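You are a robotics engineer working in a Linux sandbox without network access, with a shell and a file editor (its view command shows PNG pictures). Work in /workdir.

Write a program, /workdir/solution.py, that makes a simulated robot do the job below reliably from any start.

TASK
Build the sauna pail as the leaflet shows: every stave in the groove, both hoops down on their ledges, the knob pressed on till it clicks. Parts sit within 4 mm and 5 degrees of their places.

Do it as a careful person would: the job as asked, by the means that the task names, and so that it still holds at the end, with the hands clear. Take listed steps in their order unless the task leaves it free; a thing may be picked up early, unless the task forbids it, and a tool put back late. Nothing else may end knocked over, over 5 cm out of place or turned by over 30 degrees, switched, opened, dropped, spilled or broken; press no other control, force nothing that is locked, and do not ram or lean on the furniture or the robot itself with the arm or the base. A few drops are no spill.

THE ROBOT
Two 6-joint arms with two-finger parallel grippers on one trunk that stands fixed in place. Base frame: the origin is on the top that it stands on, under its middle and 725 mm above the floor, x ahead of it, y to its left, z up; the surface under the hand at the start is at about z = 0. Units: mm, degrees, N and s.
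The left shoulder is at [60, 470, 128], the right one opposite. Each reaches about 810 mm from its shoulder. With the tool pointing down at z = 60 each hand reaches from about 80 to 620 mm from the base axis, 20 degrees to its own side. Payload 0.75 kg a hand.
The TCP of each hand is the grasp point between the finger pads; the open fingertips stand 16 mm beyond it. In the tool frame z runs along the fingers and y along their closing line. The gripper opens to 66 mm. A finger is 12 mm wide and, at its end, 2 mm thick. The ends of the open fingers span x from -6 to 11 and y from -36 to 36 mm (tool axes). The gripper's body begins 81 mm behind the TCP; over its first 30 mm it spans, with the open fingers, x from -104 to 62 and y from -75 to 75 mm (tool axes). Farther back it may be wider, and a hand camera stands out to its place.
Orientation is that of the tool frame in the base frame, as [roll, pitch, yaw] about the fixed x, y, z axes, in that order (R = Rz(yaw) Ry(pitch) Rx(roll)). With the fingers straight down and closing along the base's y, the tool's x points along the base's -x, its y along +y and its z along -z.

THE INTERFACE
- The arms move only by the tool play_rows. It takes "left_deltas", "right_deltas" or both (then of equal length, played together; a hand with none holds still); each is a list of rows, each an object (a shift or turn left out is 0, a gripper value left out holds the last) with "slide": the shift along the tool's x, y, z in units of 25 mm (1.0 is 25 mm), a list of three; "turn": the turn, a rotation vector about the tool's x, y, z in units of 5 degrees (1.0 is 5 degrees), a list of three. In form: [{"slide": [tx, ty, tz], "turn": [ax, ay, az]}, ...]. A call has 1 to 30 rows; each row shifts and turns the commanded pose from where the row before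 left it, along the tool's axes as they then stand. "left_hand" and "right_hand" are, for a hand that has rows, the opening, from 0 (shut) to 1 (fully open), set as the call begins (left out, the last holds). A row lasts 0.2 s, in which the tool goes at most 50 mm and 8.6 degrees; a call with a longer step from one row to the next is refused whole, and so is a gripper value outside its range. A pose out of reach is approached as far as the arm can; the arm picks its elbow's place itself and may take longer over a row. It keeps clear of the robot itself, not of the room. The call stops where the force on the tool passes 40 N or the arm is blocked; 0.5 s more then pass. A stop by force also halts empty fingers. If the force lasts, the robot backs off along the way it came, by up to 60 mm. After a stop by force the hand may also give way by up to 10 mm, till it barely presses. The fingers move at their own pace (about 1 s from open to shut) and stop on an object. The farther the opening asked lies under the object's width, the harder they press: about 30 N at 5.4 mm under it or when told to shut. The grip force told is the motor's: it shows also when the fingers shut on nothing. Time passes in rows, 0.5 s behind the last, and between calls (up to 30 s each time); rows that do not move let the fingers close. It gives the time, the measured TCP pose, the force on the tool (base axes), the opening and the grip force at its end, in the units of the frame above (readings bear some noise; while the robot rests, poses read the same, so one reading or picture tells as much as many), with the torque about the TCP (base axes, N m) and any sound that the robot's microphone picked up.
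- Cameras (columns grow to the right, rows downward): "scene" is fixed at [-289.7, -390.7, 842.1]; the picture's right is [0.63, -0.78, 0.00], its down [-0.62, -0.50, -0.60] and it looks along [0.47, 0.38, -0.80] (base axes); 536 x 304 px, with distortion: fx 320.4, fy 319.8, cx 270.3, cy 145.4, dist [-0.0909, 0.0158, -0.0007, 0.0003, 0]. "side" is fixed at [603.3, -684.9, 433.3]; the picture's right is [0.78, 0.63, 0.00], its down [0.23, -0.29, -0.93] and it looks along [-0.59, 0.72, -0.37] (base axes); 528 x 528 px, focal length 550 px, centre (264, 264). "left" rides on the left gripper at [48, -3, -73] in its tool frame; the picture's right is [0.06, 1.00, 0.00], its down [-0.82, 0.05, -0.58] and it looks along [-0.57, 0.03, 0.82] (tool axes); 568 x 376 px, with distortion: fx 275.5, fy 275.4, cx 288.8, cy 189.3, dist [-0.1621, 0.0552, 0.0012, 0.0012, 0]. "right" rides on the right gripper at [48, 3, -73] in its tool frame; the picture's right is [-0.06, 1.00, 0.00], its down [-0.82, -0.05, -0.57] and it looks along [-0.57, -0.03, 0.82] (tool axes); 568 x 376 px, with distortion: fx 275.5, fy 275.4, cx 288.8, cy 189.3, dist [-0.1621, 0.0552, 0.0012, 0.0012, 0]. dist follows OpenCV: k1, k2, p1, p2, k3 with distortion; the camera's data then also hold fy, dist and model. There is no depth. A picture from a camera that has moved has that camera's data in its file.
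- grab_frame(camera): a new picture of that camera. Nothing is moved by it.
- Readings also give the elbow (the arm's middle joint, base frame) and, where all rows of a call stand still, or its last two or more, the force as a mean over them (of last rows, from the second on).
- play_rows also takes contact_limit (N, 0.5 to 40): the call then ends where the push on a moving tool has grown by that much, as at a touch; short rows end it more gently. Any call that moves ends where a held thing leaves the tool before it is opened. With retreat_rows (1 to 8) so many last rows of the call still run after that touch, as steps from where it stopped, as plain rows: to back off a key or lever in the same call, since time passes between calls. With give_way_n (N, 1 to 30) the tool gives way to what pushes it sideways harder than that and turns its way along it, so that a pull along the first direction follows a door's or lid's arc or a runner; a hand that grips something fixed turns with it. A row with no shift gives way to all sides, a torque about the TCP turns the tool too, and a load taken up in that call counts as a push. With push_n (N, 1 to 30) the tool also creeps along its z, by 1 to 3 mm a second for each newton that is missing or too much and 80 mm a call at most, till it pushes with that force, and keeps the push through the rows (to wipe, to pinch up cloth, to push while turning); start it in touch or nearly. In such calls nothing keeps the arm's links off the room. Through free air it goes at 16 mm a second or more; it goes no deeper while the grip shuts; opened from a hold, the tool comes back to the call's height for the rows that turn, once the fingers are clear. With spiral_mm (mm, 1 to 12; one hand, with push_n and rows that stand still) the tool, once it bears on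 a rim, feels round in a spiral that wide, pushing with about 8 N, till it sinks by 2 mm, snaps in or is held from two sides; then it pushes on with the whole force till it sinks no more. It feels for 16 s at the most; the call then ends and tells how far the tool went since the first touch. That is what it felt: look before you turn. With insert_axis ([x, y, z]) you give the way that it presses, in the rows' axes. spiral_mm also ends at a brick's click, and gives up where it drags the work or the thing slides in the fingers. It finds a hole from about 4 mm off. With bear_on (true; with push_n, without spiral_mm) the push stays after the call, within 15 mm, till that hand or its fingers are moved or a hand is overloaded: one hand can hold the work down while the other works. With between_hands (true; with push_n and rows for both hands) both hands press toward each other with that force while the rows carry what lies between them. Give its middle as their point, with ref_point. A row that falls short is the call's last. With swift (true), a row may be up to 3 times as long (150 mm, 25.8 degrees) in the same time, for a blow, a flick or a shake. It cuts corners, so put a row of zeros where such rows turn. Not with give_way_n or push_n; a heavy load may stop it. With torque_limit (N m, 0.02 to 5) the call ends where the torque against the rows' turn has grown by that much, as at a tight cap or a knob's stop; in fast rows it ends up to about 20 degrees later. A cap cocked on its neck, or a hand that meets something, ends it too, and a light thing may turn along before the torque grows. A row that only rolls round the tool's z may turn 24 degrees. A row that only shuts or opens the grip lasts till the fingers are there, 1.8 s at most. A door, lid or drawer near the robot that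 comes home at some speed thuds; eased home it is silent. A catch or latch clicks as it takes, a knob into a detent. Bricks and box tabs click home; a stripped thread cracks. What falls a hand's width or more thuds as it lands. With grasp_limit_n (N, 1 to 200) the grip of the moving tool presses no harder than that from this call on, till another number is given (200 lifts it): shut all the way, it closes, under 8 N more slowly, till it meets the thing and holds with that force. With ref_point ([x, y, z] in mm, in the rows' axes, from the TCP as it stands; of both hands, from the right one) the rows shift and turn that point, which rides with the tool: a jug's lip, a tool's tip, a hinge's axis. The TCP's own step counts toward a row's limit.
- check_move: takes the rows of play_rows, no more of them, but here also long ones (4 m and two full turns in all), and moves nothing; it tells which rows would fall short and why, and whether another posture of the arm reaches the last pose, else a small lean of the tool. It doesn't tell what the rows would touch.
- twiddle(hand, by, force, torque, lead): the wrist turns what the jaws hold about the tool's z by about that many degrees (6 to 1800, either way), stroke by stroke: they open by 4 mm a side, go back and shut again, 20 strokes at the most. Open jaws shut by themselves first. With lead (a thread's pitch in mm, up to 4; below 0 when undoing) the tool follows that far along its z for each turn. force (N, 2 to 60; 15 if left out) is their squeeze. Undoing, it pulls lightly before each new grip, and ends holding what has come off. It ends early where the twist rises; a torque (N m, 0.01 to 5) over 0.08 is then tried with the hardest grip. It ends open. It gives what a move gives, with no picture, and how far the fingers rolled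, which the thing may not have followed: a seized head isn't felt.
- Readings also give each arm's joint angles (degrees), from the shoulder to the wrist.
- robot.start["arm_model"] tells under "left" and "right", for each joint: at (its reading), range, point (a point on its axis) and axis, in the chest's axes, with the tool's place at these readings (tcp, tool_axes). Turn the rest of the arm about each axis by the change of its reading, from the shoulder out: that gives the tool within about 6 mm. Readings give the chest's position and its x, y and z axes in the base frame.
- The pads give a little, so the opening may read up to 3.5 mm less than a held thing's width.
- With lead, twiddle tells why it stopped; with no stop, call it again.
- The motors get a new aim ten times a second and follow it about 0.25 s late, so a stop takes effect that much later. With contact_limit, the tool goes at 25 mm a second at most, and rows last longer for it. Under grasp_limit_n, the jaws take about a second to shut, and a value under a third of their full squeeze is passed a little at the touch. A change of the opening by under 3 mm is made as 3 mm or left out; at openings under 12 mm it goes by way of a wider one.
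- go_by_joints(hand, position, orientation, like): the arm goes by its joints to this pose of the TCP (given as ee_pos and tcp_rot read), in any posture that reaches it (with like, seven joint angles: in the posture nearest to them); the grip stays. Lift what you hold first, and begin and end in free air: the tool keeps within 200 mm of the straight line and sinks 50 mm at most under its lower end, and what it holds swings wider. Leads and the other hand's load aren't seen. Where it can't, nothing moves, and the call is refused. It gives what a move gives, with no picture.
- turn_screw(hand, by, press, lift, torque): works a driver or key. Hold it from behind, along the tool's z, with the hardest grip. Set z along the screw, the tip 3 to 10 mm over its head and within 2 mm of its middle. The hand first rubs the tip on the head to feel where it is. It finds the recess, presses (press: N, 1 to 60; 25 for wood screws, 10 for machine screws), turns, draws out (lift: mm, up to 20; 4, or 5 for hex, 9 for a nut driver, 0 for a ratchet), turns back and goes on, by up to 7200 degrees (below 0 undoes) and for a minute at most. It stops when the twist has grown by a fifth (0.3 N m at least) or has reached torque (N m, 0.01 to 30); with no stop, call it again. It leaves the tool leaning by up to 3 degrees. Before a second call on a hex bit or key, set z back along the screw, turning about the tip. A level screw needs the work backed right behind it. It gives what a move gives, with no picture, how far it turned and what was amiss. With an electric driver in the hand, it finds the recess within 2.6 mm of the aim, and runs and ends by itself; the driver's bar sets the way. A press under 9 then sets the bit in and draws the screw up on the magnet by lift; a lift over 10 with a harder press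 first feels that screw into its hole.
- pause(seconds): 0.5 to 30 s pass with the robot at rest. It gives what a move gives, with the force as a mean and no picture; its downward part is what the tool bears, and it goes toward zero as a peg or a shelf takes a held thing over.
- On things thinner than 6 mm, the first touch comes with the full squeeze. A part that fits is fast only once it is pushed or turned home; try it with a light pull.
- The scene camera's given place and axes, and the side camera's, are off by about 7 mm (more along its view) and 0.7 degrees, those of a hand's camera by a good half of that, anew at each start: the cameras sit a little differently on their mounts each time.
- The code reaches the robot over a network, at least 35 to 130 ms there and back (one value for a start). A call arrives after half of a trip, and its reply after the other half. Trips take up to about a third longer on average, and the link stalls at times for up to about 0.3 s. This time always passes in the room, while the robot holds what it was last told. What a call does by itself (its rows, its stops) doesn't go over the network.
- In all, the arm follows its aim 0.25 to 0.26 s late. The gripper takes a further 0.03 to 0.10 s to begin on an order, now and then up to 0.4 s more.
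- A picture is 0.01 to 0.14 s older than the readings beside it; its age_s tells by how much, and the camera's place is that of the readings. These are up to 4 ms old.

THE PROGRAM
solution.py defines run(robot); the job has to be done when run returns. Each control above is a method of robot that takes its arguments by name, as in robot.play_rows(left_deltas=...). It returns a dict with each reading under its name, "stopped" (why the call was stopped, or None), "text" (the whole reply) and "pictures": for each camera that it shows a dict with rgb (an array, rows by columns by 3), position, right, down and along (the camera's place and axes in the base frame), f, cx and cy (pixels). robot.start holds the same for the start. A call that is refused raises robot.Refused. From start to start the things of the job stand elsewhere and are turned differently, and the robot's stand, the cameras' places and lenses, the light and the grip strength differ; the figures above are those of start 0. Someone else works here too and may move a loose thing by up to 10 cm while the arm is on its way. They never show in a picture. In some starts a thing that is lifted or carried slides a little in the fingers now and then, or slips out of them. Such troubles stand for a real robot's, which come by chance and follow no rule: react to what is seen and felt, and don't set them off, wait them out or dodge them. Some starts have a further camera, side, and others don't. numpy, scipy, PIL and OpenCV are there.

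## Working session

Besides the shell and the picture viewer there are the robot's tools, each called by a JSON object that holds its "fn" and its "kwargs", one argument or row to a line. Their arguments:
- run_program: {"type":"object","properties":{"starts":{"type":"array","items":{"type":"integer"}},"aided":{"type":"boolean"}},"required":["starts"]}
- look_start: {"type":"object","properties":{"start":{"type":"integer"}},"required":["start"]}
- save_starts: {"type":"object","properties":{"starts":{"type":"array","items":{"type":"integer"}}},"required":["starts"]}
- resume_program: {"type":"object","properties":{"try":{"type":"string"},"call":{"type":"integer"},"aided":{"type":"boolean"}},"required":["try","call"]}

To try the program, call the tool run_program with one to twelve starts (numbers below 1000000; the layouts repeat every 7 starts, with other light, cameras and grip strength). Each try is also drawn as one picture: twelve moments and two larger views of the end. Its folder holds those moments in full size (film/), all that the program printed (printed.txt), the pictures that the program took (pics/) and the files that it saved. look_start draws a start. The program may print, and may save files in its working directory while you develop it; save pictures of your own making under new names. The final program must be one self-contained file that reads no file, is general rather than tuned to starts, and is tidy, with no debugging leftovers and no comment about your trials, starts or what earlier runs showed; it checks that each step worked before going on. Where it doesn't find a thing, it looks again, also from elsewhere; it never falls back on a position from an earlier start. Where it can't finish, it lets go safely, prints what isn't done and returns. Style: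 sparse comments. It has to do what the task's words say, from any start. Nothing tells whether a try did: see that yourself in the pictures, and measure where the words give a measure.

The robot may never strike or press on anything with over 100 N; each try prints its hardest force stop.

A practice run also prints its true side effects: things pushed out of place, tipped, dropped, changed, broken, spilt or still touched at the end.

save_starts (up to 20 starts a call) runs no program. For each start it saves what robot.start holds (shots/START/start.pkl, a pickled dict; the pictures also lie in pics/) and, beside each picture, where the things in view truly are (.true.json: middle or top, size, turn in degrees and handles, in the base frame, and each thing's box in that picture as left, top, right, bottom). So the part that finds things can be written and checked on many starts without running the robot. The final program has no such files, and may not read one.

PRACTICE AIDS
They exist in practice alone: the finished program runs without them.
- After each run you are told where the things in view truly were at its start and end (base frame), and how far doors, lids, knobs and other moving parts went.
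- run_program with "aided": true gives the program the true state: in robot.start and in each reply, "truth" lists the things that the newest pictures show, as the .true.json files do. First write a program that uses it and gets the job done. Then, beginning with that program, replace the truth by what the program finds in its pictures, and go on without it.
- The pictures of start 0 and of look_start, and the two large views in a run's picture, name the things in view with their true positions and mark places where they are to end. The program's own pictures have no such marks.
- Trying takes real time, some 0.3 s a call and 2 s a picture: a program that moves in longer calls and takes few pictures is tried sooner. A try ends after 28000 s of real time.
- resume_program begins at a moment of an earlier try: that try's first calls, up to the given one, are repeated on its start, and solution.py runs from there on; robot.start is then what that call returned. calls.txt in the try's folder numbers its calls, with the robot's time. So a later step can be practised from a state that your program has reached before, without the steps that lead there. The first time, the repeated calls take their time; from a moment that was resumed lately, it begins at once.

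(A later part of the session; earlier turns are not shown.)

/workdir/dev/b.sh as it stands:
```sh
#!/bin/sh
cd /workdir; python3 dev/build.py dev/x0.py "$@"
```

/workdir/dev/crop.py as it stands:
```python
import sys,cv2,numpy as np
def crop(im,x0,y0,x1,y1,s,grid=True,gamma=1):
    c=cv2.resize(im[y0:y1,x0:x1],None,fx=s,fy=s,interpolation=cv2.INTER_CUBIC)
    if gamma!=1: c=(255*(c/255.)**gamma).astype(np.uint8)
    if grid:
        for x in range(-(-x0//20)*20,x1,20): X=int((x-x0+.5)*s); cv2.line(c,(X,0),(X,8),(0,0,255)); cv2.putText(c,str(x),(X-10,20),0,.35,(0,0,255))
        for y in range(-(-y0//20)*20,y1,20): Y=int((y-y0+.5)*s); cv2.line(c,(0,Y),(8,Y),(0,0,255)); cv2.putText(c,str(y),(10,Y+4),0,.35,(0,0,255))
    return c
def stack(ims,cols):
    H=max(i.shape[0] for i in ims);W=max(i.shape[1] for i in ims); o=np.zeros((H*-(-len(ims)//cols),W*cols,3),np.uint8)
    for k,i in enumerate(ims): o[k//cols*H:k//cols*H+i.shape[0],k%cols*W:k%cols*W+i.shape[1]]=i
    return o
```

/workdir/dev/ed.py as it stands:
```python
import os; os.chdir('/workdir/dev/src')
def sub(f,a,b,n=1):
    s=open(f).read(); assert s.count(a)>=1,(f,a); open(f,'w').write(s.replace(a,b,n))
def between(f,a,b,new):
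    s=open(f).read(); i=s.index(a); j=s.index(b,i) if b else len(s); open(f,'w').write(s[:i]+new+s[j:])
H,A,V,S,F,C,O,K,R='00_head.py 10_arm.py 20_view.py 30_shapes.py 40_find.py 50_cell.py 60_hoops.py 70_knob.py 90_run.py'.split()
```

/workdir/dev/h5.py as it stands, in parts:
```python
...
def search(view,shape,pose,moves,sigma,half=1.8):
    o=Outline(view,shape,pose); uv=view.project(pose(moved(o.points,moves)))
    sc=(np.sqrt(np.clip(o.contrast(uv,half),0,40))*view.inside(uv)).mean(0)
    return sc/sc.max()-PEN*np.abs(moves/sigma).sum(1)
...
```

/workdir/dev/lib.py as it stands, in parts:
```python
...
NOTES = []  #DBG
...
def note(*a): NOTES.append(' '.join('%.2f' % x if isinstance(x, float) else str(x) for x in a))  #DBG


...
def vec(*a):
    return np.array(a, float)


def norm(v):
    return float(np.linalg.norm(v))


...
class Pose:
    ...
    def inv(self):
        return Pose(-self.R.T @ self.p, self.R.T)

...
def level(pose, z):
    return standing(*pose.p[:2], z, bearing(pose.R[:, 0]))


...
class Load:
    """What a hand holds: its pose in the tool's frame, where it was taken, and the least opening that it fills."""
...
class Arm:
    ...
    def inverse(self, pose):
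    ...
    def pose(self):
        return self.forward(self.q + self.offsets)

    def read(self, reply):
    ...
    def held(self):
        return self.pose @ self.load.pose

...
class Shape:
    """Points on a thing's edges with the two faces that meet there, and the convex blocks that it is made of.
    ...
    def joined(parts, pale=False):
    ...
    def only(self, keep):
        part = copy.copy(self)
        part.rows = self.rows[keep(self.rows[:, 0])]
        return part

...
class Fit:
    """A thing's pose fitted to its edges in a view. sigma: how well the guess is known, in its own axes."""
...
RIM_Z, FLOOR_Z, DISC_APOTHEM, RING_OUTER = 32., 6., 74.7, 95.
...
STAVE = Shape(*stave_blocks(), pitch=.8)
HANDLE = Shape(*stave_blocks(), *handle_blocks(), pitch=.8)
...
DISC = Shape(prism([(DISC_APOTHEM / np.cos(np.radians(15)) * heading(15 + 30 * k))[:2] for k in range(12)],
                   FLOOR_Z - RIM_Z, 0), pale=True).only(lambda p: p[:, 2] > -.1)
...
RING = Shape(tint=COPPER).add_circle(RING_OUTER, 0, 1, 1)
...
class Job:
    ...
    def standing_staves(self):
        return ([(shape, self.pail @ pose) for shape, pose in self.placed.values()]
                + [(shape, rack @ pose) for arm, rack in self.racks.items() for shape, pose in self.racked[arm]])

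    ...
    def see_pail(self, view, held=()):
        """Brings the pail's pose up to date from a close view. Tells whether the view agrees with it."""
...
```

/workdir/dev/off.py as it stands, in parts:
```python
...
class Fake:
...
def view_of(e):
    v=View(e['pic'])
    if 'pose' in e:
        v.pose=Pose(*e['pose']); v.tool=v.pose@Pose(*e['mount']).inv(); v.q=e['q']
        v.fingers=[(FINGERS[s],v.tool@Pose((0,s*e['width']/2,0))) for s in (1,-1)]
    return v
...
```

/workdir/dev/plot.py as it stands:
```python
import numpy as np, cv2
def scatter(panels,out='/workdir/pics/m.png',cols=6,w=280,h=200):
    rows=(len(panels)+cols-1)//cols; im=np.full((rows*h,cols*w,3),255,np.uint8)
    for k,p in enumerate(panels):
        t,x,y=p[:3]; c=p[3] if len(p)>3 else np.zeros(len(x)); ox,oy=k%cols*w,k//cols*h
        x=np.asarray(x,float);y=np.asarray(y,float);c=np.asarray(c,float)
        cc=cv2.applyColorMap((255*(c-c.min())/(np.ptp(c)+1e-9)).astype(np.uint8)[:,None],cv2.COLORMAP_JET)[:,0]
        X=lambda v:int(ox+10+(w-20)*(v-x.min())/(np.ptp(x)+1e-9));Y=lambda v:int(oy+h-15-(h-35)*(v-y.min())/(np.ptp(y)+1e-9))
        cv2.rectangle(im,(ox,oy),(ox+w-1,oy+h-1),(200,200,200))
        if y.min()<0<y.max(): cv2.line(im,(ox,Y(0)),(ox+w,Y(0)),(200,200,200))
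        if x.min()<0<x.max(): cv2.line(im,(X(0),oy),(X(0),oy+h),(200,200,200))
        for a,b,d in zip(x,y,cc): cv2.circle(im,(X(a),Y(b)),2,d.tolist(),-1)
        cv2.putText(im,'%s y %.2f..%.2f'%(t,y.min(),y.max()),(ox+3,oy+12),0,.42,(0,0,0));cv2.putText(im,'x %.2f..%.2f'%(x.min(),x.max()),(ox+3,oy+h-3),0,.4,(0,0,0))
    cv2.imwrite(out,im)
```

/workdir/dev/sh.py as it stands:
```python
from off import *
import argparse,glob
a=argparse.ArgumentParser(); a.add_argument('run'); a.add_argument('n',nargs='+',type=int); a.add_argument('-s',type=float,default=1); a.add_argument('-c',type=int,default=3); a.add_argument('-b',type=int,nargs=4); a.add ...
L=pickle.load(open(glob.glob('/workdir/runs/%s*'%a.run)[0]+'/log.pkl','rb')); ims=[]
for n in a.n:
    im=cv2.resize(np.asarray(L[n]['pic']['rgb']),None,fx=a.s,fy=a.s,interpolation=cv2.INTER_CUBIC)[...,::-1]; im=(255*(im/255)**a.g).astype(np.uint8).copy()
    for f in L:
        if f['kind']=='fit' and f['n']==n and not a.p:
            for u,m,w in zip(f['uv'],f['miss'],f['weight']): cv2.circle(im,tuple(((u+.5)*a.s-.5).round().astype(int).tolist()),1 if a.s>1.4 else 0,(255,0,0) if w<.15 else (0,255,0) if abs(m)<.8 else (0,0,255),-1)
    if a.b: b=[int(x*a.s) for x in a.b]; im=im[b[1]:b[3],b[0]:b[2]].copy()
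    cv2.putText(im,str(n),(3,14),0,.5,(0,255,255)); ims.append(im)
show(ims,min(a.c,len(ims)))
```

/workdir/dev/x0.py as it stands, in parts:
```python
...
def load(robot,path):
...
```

View /workdir/pics/m.png

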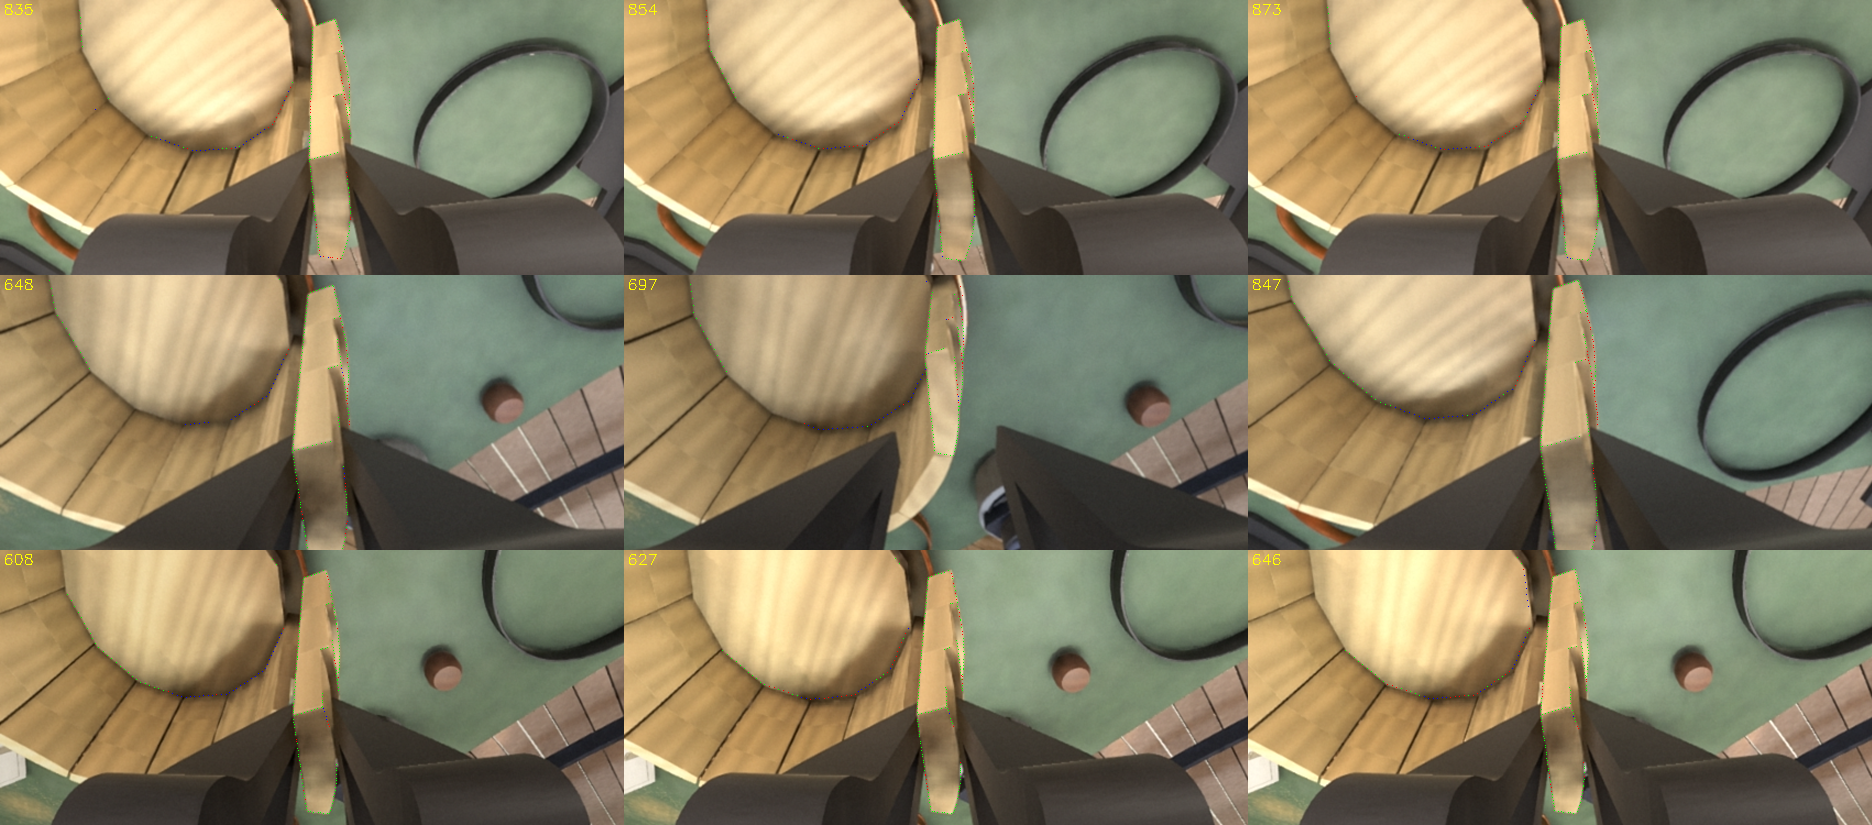

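```bash
cd /workdir/dev; cat >> off.py <<'E'
def things(T): return T['things'] if isinstance(T,dict) else T
def job_at(e):
    """The job as it stood at a logged picture, and the view."""
    J=Job(Fake(0)); d=e['job']; P=lambda p:p and Pose(*p); sh=lambda n:HANDLE if n=='h' else STAVE
    J.pail,J.pail_at_first,J.knob=P(d['pail']),P(d['first']),P(d['knob']); J.placed={k:(sh(n),P(p)) for k,(n,p) in d['placed'].items()}
    for a in J.arms:
        if a.name in d['racks']: J.racks[a]=P(d['racks'][a.name])
        J.racked[a]=[(sh(n),P(p)) for n,p in d['racked'][a.name]]; a.q=a.inverse(P(d['tool'][a.name]))
        h=d['held'][a.name]
        if h: a.load=Load(h[0],a.pose.inv()@P(h[1]),None,0)
    return J,getattr(J,e['h']),view_of(e)
def notes_of(run,pattern):
    import re,glob
    for r in sorted(glob.glob('/workdir/runs/%s*'%run)):
        L=pickle.load(open(r+'/log.pkl','rb')); k=None
        for l in open(r+'/notes.txt').read().split('\n'):
            if l.startswith('=='): k=l.split()[2] if 'slot' in l else l.split()[1]
            if l.startswith('   pic'): n=int(l.split()[1])
            if re.search(pattern,l): yield r.split('start')[1],k,n,L,re.sub(r'\s+',' ',l)
E
python3 - <<'E'
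from ed import *
between(C,"        others = [(shape, pose @ Pose((1, 0, 0)))","        note('   pail'","""        def walled(points):
            return np.isin(np.round(np.arctan2(points[:, 1], points[:, 0]) * 6 / np.pi) % 12, list(self.placed))

        shapes = [RING, DISC.only(lambda p: ~walled(p)), Shape.joined([(DISC.only(walled), Pose())])]
        others = [(shape, pose @ Pose((1, 0, 0))) for shape, pose in self.standing_staves()] + list(held)
        fit = Fit(view, shapes, level(self.pail, RIM_Z), (2, 2, 1, .3, .3, 1), others, reaches=(8, 5, 2.5, 1.5))
""")
E
./b.sh; cat > i1.py <<'E'
from off import *
res={}
for s,k,n,L,l in notes_of(sys.argv[1],'^   pail'):
    if k is None: continue
    J,arm,v=job_at(L[n]); held=[(HANDLE if k=='0' else STAVE,arm.held)] if arm.load else []
    J.see_pail(v,held); w=NOTES[-1].split(); t=[t for t in things(L[n-1]['truth']) if t['name']=='pail bottom']
    p=[float(x) for x in NOTES[-1].split('[')[1].split(']')[0].split()]
    res.setdefault((s,k),[]).append('%s>%s/%s(%s)'%(l.split()[1][1:],w[1][1:] if w[1]<'1' else '1',w[2],','.join('%.1f'%x for x in vec(*p)-t[0]['centre']-(0,0,16)) if t else ''))
for k,v in res.items():
    if int(k[1])>4: print(k,' '.join(v[:5]))
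E
python3 i1.py 033
```

```text
('2', '5') .93>.93/92(8.1,-7.5,-1.1) .89>.89/91(8.2,-7.6,-1.1)
('2', '6') .68>.86/32(7.4,-2.7,0.5) .68>.91/30(7.6,-3.2,0.6) .82>.90/19(7.9,-3.6,0.3) .51>.70/43(7.3,-3.5,0.5)
('2', '7') .60>.87/53(7.1,-3.3,-0.1) .59>.75/48(6.8,-3.0,0.1)
('2', '11') .80>.82/41(6.9,-5.5,-0.9) .73>.74/49(7.3,-5.4,-0.7)
('2', '10') .77>.79/48(6.6,-5.0,-0.9) .79>.81/55(6.9,-5.0,-0.6)
('2', '8') .35>.74/46(6.4,-3.7,-0.2) .62>.79/94(8.2,-4.6,-1.3) .30>.81/42(6.6,-3.7,-0.4) .61>.79/89(7.9,-4.6,-1.3) .33>.79/41(6.3,-3.6,-0.2)
('4', '5') .97>.97/94(3.4,-1.9,-0.6) .98>.98/95(3.5,-2.2,-0.5)
('4', '6') .61>.82/64(3.6,-1.3,0.8) .56>.66/45(3.3,-1.3,0.7)
('4', '7') .63>.70/50(3.8,-1.5,0.3) .61>.58/38(4.4,-0.5,-0.9)
('4', '11') .90>.89/47(2.9,-1.0,-0.5) .79>.79/58(3.1,-0.7,-0.6)
('4', '10') .00>1/61(3.5,-0.6,-0.5) .85>.87/66(3.5,-0.6,-0.1) .92>.92/69(3.7,-0.6,-0.5)
('4', '8') .52>.58/38(3.6,-1.6,0.4) .68>.64/42(3.6,0.5,-1.6)
('4', '9') .95>.95/56(4.1,-0.2,-0.3) .90>.91/62(3.9,-0.5,0.2)
('5', '5') .91>.91/96(4.7,4.6,0.2) .83>.85/86(5.3,3.7,-0.2)
('5', '6') .57>.94/34(3.8,5.6,0.7) .52>.84/37(3.3,5.4,0.8)
('5', '7') .38>.72/26(3.5,5.8,0.5) .62>.74/116(4.2,6.2,-1.0) .55>.64/42(3.8,5.8,0.5) .33>.55/32(3.4,5.8,0.5)
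('5', '11') .74>.74/43(3.2,6.5,-0.5) .76>.75/47(3.6,6.5,-0.4)
('5', '10') .92>.92/55(3.8,7.2,-0.4) .88>.91/59(3.9,6.8,-0.4)
('5', '8') .44>.53/30(3.7,5.4,0.6) .64>.81/90(4.1,6.0,-0.8) .47>.50/32(3.9,5.1,0.7) .58>.81/114(3.8,6.9,0.2) .44>.50/27(4.5,5.5,0.0)
('5', '9') .90>.90/36(4.3,7.1,0.1) .87>.88/56(3.9,6.8,0.3)
('6', '5') .89>.89/85(-4.4,-0.8,-0.4) .96>.96/93(-4.1,-0.8,-0.2)
('6', '6') .55>.82/61(-4.1,0.8,1.0) .54>.68/53(-4.2,0.9,0.7)
('6', '7') .45>.77/53(-4.1,-0.0,0.3) .69>.84/120(-4.0,-0.9,-1.3) .38>.77/46(-4.2,-0.2,0.5) .73>.77/110(-4.2,-1.1,-1.6) .36>.79/55(-4.1,0.2,0.3)
('6', '11') .71>.74/46(-4.9,-0.1,-0.2) .67>.67/45(-4.4,-0.4,0.5) .69>.73/47(-4.6,-0.1,0.2)
('6', '10') .84>.84/51(-4.1,1.1,-0.6) .86>.86/57(-4.2,0.6,-0.4)
('6', '8') .50>.67/34(-4.0,-0.3,-0.3) .63>.81/69(-4.4,-1.1,-1.2) .44>.63/36(-4.5,-0.9,0.0) .62>.86/93(-4.3,-1.1,-1.1) .45>.62/29(-4.3,-0.8,-0.2)
('6', '9') .94>.94/48(-3.8,1.4,-0.6) .94>.96/65(-4.0,1.2,-0.3)
```

```bash
cd /workdir; grep -v "   pic\|   pail" runs/033_start2/notes.txt | cut -c1-150 | tail -48; cd dev; python3 sh.py 033_start2 $(grep -o "pic [0-9]*" ../runs/033_start2/notes.txt | cut -d' ' -f2 | tail -16 | head -8) -c 4 -s .8
```

```text
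   in hand 0.80 140 [-0.19 -2.01  0.52] [0.4  0.04 0.19] +- [0.13 0.18 0.19]
   in hand 0.81 143 [ 0.01 -0.38 -1.38] [0.22 0.03 0.25] +- [0.13 0.17 0.35]
   in hand 0.86 153 [-0.08  0.41  1.25] [-0.23  0.01 -0.62] +- [0.12 0.17 0.23]
   in hand 0.87 155 [-0.15 -0.05 -0.22] [ 0.02  0.06 -0.19] +- [0.13 0.17 0.24]
   in hand 0.87 155 [0.05 0.07 0.08] [ 0.01 -0.02  0.11] +- [0.12 0.17 0.22]
   in hand 0.85 152 [0.16 0.17 0.17] [-0.01 -0.08 -0.02] +- [0.12 0.17 0.23]
   in hand 0.87 156 [-0.14 -0.01 -0.09] [ 0.02  0.07 -0.04] +- [0.12 0.16 0.21]
   in hand 0.88 157 [-0.06 -0.01 -0.11] [0.02 0.04 0.04] +- [0.13 0.17 0.23]
   TROUBLE the stave for slot 8 does not enter the groove
     inch [-0. -0. -6.] -> [0.25 0.84 0.55] [0.04 0.02 0.33]
     inch [-0. -0. -7.] -> [-0.01 -0.45  1.19] [0.01 0.03 0.35]
     inch [-0. -0. -6.] -> [-0.   -0.36  0.41] [0.04 0.04 0.37]
== slot 8 right side 1 tilt 10 slack 15.36 [-55. -30.   0.]
   rack stave 0.89 127 [-1.47  1.88 -1.18] [-0.13 -0.1   0.28]
     inch [-0. -0. -5.] -> [-0.24  1.05  0.85] [ 0.08 -0.01  0.33]
     inch [-0. -0. -5.] -> [-0.23 -0.48 -0.27] [0.01 0.08 0.37]
   width 8.70
   in hand 0.75 138 [-0.62 -1.4   0.88] [0.26 0.23 0.21] +- [0.14 0.17 0.18]
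   in hand 0.86 156 [ 0.15 -0.   -0.15] [ 0.12 -0.04  0.21] +- [0.11 0.17 0.22]
   in hand 0.85 153 [ 0.29 -0.01 -0.04] [-0.03 -0.15 -0.03] +- [0.12 0.16 0.21]
   in hand 0.87 158 [0.15 0.12 0.1 ] [ 0.   -0.07 -0.01] +- [0.11 0.16 0.21]
   in hand 0.89 162 [-0.01  0.01 -0.22] [ 0.07  0.01 -0.06] +- [0.12 0.17 0.22]
   in hand 0.88 160 [0.03 0.03 0.09] [-0.02 -0.02  0.07] +- [0.11 0.16 0.21]
   in hand 0.87 157 [-0.04  0.06  0.04] [-0.02  0.01 -0.04] +- [0.11 0.17 0.19]
   in hand 0.86 159 [-0.01  0.08  0.02] [ 0.02  0.   -0.09] +- [0.11 0.16 0.18]
   placed 7 0.90 27 [ 0.71  2.78 -0.03] [-0.19  0.14 -0.11]
   aside {-1: np.float64(2.9706904312586073)}
     inch [-0. -0. -4.] -> [0.55 0.14 0.51] [ 0.04 -0.04  0.34]
     inch [-0. -0. -3.] -> [ 0.23 -0.1   0.13] [ 0.02 -0.03  0.36]
     inch [-0.  -0.  -2.5] -> [-0.09 -0.47 -0.29] [-0.02 -0.02  0.29]
   at rim [1.57 0.01 1.21]
     inch [-0.   -0.   -5.21] -> [0.48 1.07 2.46] [ 0.2  -0.07  0.25]
     inch [-0.   -0.   -7.46] -> [-2.86  4.22  5.71] [1.12 0.11 0.57]
   in hand 0.63 95 [3.63 3.18 0.34] [ 1.82 -2.09 -0.63] +- [0.18 0.45 0.22]
   depth 3.30 seated [ 0.06  1.86 23.16] 1.73
   TROUBLE the stave for slot 8 does not enter the groove
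     inch [-0. -0. -6.] -> [0.56 0.67 0.34] [-0.02 -0.25  0.26]
     inch [-0. -0. -7.] -> [1.22 2.65 6.35] [ 0.65 -0.56  0.04]
     inch [-0. -0. -6.] -> [ 1.6   2.98 11.03] [ 1.4  -1.13 -0.21]
== slot 8 right side 1 tilt 10 slack 15.68 [-55. -30.   0.]
   rack stave 0.23 35 [-1.28 10.7   2.19] [ 0.09  0.61 -1.76]
   TROUBLE a stave is not where it was
rack 0.3783668 0.16 24 [ 267.19 -227.74    9.19] [ -0.14  -0.23 -93.84]
rack 0.40662295 0.46 62 [ 276.34 -301.76   10.56] [  0.31   0.61 -98.95]
rack 0.3653127 0.22 33 [ 266.82 -232.95   12.19] [  1.94   1.18 -96.97]
rack 0.3977459 0.49 53 [ 319.3  -411.03   12.76] [ -0.11  -0.03 -98.88]
   TROUBLE the right rack was not found
STOPPED the right rack was not found
```

View /workdir/pics/m.png

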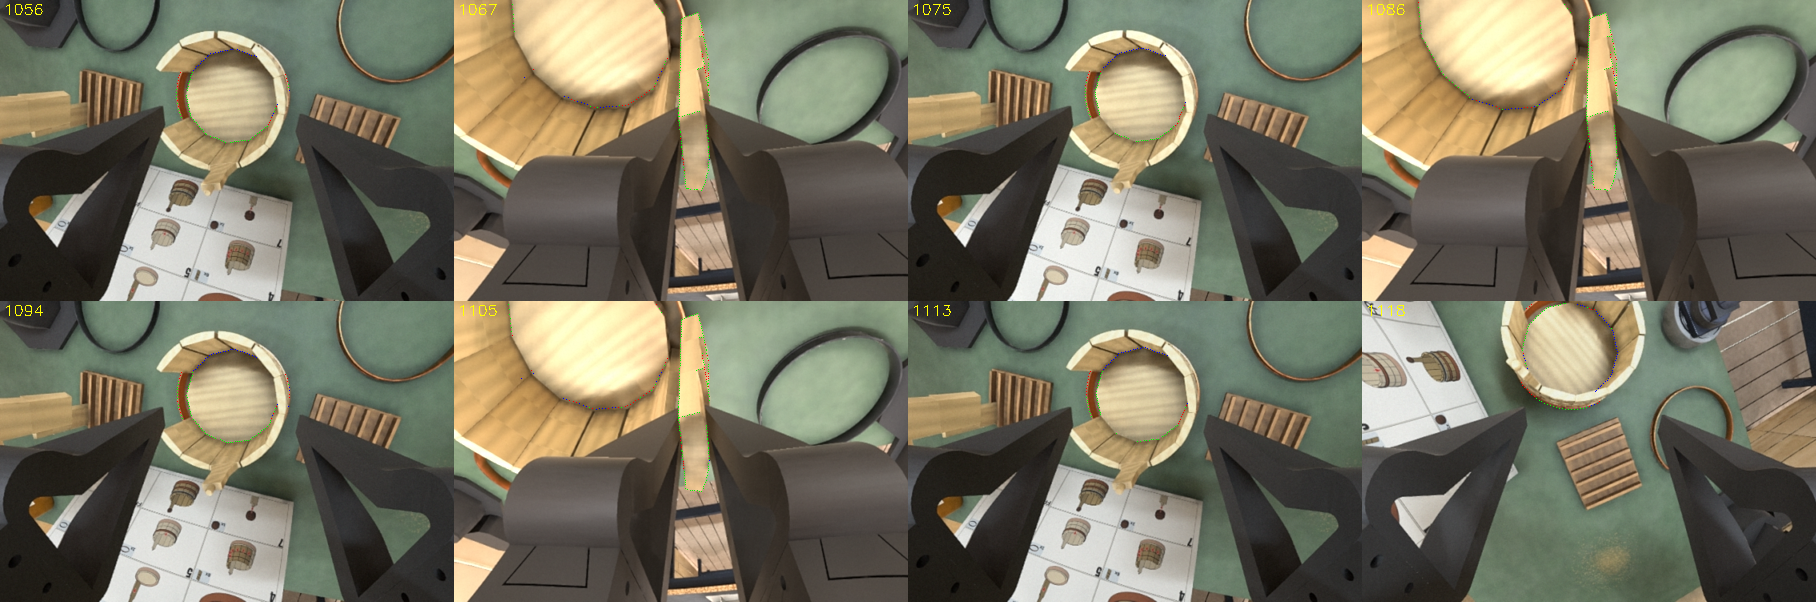

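```bash
cd /workdir/dev; python3 - <<'E'
from off import *
import re
for s,k,n,L,l in notes_of('033','in hand'):
    v=[float(x) for x in re.findall(r'-?\d+\.?\d*(?:e-?\d+)?',l)]
    if abs(v[4])>3.5 or abs(v[3])>3.5:
        J,arm,view=job_at(L[n]); tz=[]
        for e in L[n-14:n]:
            if e['kind']=='truth':
                t=min((t for t in things(e['truth']) if 'stave' in t['name']),key=lambda t:norm(vec(*t['centre'])-arm.held(vec(8,0,64)))); tz.append(t['foot_top_z'][0])
            if e['kind']=='move': tz.append('(%d)'%e['rep'][arm.name+'_ee_pos'][2])
        print(s,k,n,l[:75],'foot %.0f'%arm.held.p[2],*tz[-8:])
E
awk '/== hoop/,/== knob/' ../runs/033_start5/notes.txt | grep -v "   pic" | cut -c1-200 | grep -v inch | tail -32
```

```text
2 0 169  in hand 0.66 176 [0.78 0.95 5.37] [ 0.36 -0.11 0.32] +- [0.09 0.29 0.23] foot 152 (171) 12.0 (170) 35.0 (192) 154.0 (313) 154.0
2 6 562  in hand 0.77 127 [2.14 6.2 0.54] [ 3.28 -1.17 0.46] +- [0.11 0.34 0.2 ] foot 27 (158) 32.0 (155) 29.0 (151) 27.0 (150) 27.0
2 6 588  in hand 0.81 147 [1.26 5.98 0.33] [ 3.26 -0.69 0.76] +- [0.1 0.34 0.18] foot 28 (157) 32.0 (154) 29.0 (151) 28.0 (150) 28.0
4 0 169  in hand 0.69 195 [-0.23 1.89 4.33] [0.86 0.12 0.37] +- [0.1 0.27 0.1 ] foot 154 (171) 12.0 (169) 32.0 (190) 156.0 (313) 156.0
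4 3 350  in hand 0.84 130 [ 1.2 -0.31 -13.12] [ 0.32 -0.49 0.19] +- [0.15 0.19 0.22 foot 155 (128) 12.0 (128) 20.0 (148) 142.0 (271) 142.0
4 4 410  in hand 0.85 132 [-0.61 1.76 -9.98] [1.02 0.48 0. ] +- [0.11 0.19 0.27] foot 154 (130) 12.0 (130) 22.0 (150) 143.0 (272) 143.0
5 6 581  in hand 0.72 158 [1.08 3.72 0.58] [ 0.88 -0.36 0.18] +- [0.1 0.36 0.13] foot 154 (130) 12.0 (129) 33.0 (151) 154.0 (271) 154.0
6 2 293  in hand 0.75 132 [-0.49 0.36 -6.59] [ 0.49 0.31 -0.13] +- [0.16 0.29 0.17] foot 155 (130) 12.0 (129) 26.0 (150) 147.0 (271) 147.0
6 4 415  in hand 0.86 111 [ 1.36 -0.46 -14.14] [-0.05 -0.59 0.33] +- [0.12 0.3 0.21 foot 155 (130) 12.0 (130) 17.0 (151) 140.0 (273) 140.0
6 10 935  in hand 0.94 134 [ -0.59 -0.66 -16.46] [-2.27 0.33 1.04] +- [0.14 0.19 0.3 foot 154 (130) 12.0 (129) 34.0 (151) 136.0 (272) 136.0
   on pail 0.58 57 [ 0.2  -0.09 66.86] tilt [-0.36 -2.63] +- [0.33 0.59 1.38]
saved step5 call 489
   scene 1125
scene hoop [  74.23 -274.52    9.  ] 0.61766124
   hoop black hoop 0.42268276 1.00 111 [  77.1  -272.37   -6.9 ] [0.04 0.15 0.  ]
== hoop (0.0, 1, 0) 0.00 -90
   near 0.50 19 38 [ 0.08  1.59 -0.21]
   tip [ 164.35 -270.63    2.83]
   width 2.20
   lifted 0.90 18 -0.84 [-0.89 -1.34 -0.18]
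   wall 0.99 116 [235.09  -5.27 135.66] [ 0.21 -0.36 17.07] +- [0.35 0.31 0.35]
   wall 0.98 208 [234.87  -3.32 133.05] [ 0.55  0.31 16.87] +- [0.12 0.28 0.23]
   hoop 0.88 101 [-7.9  12.79 56.  ] tilt [ 1.8  -0.52 -0.55] slid -4.45 moved [0.26 1.29 4.49]
   hoop 0.67 87 [-3.5   0.18 14.23] tilt [ 0.05 -4.28  0.38] slid -3.83 moved [ 0.01 -0.99 -0.1 ]
   hoop 0.86 103 [ 1.63  0.55 -3.  ] tilt [-0.09 -1.51 -0.15] slid -3.16 moved [-0.15  0.09 -0.59]
   edge [-2.36 -1.67 -1.08 -0.61 -0.31 -0.19 -0.27 -0.52 -0.95 -1.51 -2.18 -2.9  -3.63] tip -0.37
   hoop 0.64 84 [-2.01  0.78 11.85] tilt [ 0.01 -4.85 -0.03] slid -3.61 moved [ 0.12 -0.03  0.39]
   hoop 0.81 97 [ 1.47  0.65 -2.39] tilt [-0.06 -1.45 -0.23] slid -3.32 moved [-0.18  0.05 -0.29]
   edge [-1.8  -1.14 -0.57 -0.12  0.18  0.3   0.24 -0.   -0.41 -0.94 -1.58 -2.28 -2.98] tip 0.05
   hoop 0.65 85 [-2.13  0.53 12.7 ] tilt [ 0.03 -5.18 -0.11] slid -3.50 moved [0.15 0.08 0.22]
   hoop 0.76 81 [ 2.81 -0.13 -2.5 ] tilt [-0.21 -2.21  0.13] slid -3.14 moved [-0.02 -0.08  0.1 ]
   edge [-1.65 -0.7   0.14  0.8   1.23  1.41  1.32  0.98  0.4  -0.38 -1.3  -2.3  -3.32] tip 0.79
   hoop 0.68 88 [-1.07 -0.85 12.03] tilt [ 0.19 -4.81  0.4 ] slid -4.13 moved [ 0.08 -0.16  0.08]
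   hoop 0.84 105 [ 1.11  0.31 -3.86] tilt [-0.39 -2.17  0.06] slid -3.64 moved [-0.09 -0.09 -0.18]
   edge [-2.75 -1.82 -1.02 -0.42 -0.06  0.05 -0.11 -0.53 -1.17 -1.99 -2.95 -3.96 -4.97] tip -0.54
   wall 0.98 250 [235.1   -3.28 133.68] [ 0.35  0.14 17.17] +- [0.09 0.31 0.2 ]
   on pail 0.93 54 [  0.44  -2.35 104.71] tilt [-0.71  1.53] +- [0.28 0.47 1.34]
saved step6 call 556
   scene 1275
scene knob [  12.23 -131.52   14.  ] 0.32990348
   knob 0.40691894 0.82 49 [   6.72 -129.38   -1.63] [0.14 0.01 0.  ]
== knob 48 right -25.00 48.00 2.07 14.99
```

```bash
cd /workdir; awk '/scene hoop/,/== knob/' runs/033_start6/notes.txt | grep -v "   pic" | cut -c1-200 | grep -v inch
```

```text
scene hoop [ 34.89 245.36   9.  ] 0.31493258
   hoop copper hoop 0.40088212 0.99 110 [ 17.55 236.67  -5.14] [ 0.01 -0.14  0.  ]
== hoop (24.0, -1, 20) 40.00 90
   !! path beyond limits [  70.52  -32.11  113.88   -1.87   71.86 -161.6 ] [ 87.66 -12.21 137.12  20.88  95.87  64.1 ]
   near 0.89 24 27 [ 0.29 -0.49 -1.31]
   tip [ 86.84 294.94   4.71]
   width 2.20
   lifted 1.00 18 -1.34 [ 1.55 -1.32  0.05]
   wall 1.00 39 [227.73 -25.86 134.83] [-0.12  0.01 14.88] +- [1.55 0.12 0.76]
   wall 0.90 224 [226.2  -26.44 132.72] [ 0.08  0.11 13.91] +- [0.14 0.29 0.24]
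   hoop 0.92 107 [  5.93 -18.56  44.36] tilt [-1.73 -0.62  1.46] slid -1.95 moved [ 0.19 -3.77 -3.45]
   hoop 0.83 104 [-2.01 -2.03 14.38] tilt [ 0.09 -4.28  0.29] slid -1.91 moved [ 0.   -0.45 -0.06]
   hoop 0.62 88 [  0.24  -1.26 -10.53] tilt [ 0.06 -2.38  0.32] slid -2.85 moved [-0.08  0.05 -0.  ]
   edge [-10.62  -9.59  -8.62  -7.78  -7.13  -6.71  -6.55  -6.67  -7.04  -7.66  -8.47  -9.42 -10.45] tip 3.05
   wall 0.85 219 [225.73 -25.68 131.94] [ 0.07  0.   13.87] +- [0.17 0.4  0.26]
   on pail 0.73 72 [-0.23 -0.68 65.18] tilt [ 0.03 -0.6 ] +- [0.31 0.5  1.2 ]
saved step5 call 568
   scene 1309
scene hoop [  32.89 -256.64    9.  ] 0.50408316
   hoop black hoop 0.48814225 1.00 109 [  24.93 -265.26   -6.49] [ 0.07 -0.02  0.  ]
== hoop (0.0, 1, 0) 0.00 -90
   near 0.54 22 41 [0.88 1.5  1.28]
   tip [ 112.99 -263.84    2.65]
   width 0.00
   TROUBLE the right hand missed the black hoop
   scene 1339
scene hoop [  -7.11 -222.64    9.  ] 0.5259721
   hoop black hoop 0.47194242 1.00 108 [ -17.15 -234.12   -5.67] [ 0.12 -0.04 -0.  ]
== hoop (39.333333333333336, 1, 30) -60.00 -100
   !! path beyond limits [  71.59  -37.12  113.82    2.62   75.53 -143.9 ] [ 94.5  -14.51 142.45  28.58  94.98  67.01]
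   near 0.73 32 44 [ 0.81  1.18 -0.98]
   tip [  26.72 -308.49    5.16]
   width 2.40
   lifted 1.00 26 0.17 [-0.11  0.62 -0.05]
   !! path beyond limits [  40.91  -58.8    71.46  -27.02   59.43 -144.26] [ 86.1   15.08 148.8   33.39 117.12 165.41]
   wall 0.91 163 [225.84 -26.94 132.99] [ 0.18  0.12 15.01] +- [0.49 0.19 0.29]
   wall 0.91 215 [226.28 -26.21 134.41] [-0.08  0.07 14.51] +- [0.11 0.3  0.23]
   hoop 0.83 118 [-5.04 14.95 30.59] tilt [ 0.53 -4.4   0.2 ] slid -2.77 moved [ 0.86 -1.03 -9.81]
   hoop 0.78 112 [-3.16  3.63 11.98] tilt [-0.17 -4.47 -0.57] slid -3.86 moved [0.03 0.54 0.32]
   hoop 0.88 112 [ 2.03  1.43 -7.76] tilt [-0.26 -1.18 -0.2 ] slid -2.39 moved [-0.25  0.28 -0.3 ]
   edge [-7.62 -7.1  -6.62 -6.22 -5.92 -5.75 -5.71 -5.81 -6.05 -6.4  -6.84 -7.35 -7.88] tip 9.05
   wall 0.98 252 [226.12 -27.41 134.37] [ 0.05  0.2  14.43] +- [0.09 0.29 0.18]
   on pail 0.90 72 [  0.8   -0.97 105.13] tilt [-0.8   1.49] +- [0.26 0.47 1.21]
saved step6 call 621
   scene 1427
scene knob [  40.89 -111.64   14.  ] 0.38382024
   knob 0.39068684 0.89 55 [  27.36 -120.71   -0.57] [ 0.13  0.19 -0.  ]
== knob 38 right -30.00 38.00 2.60 15.05
```

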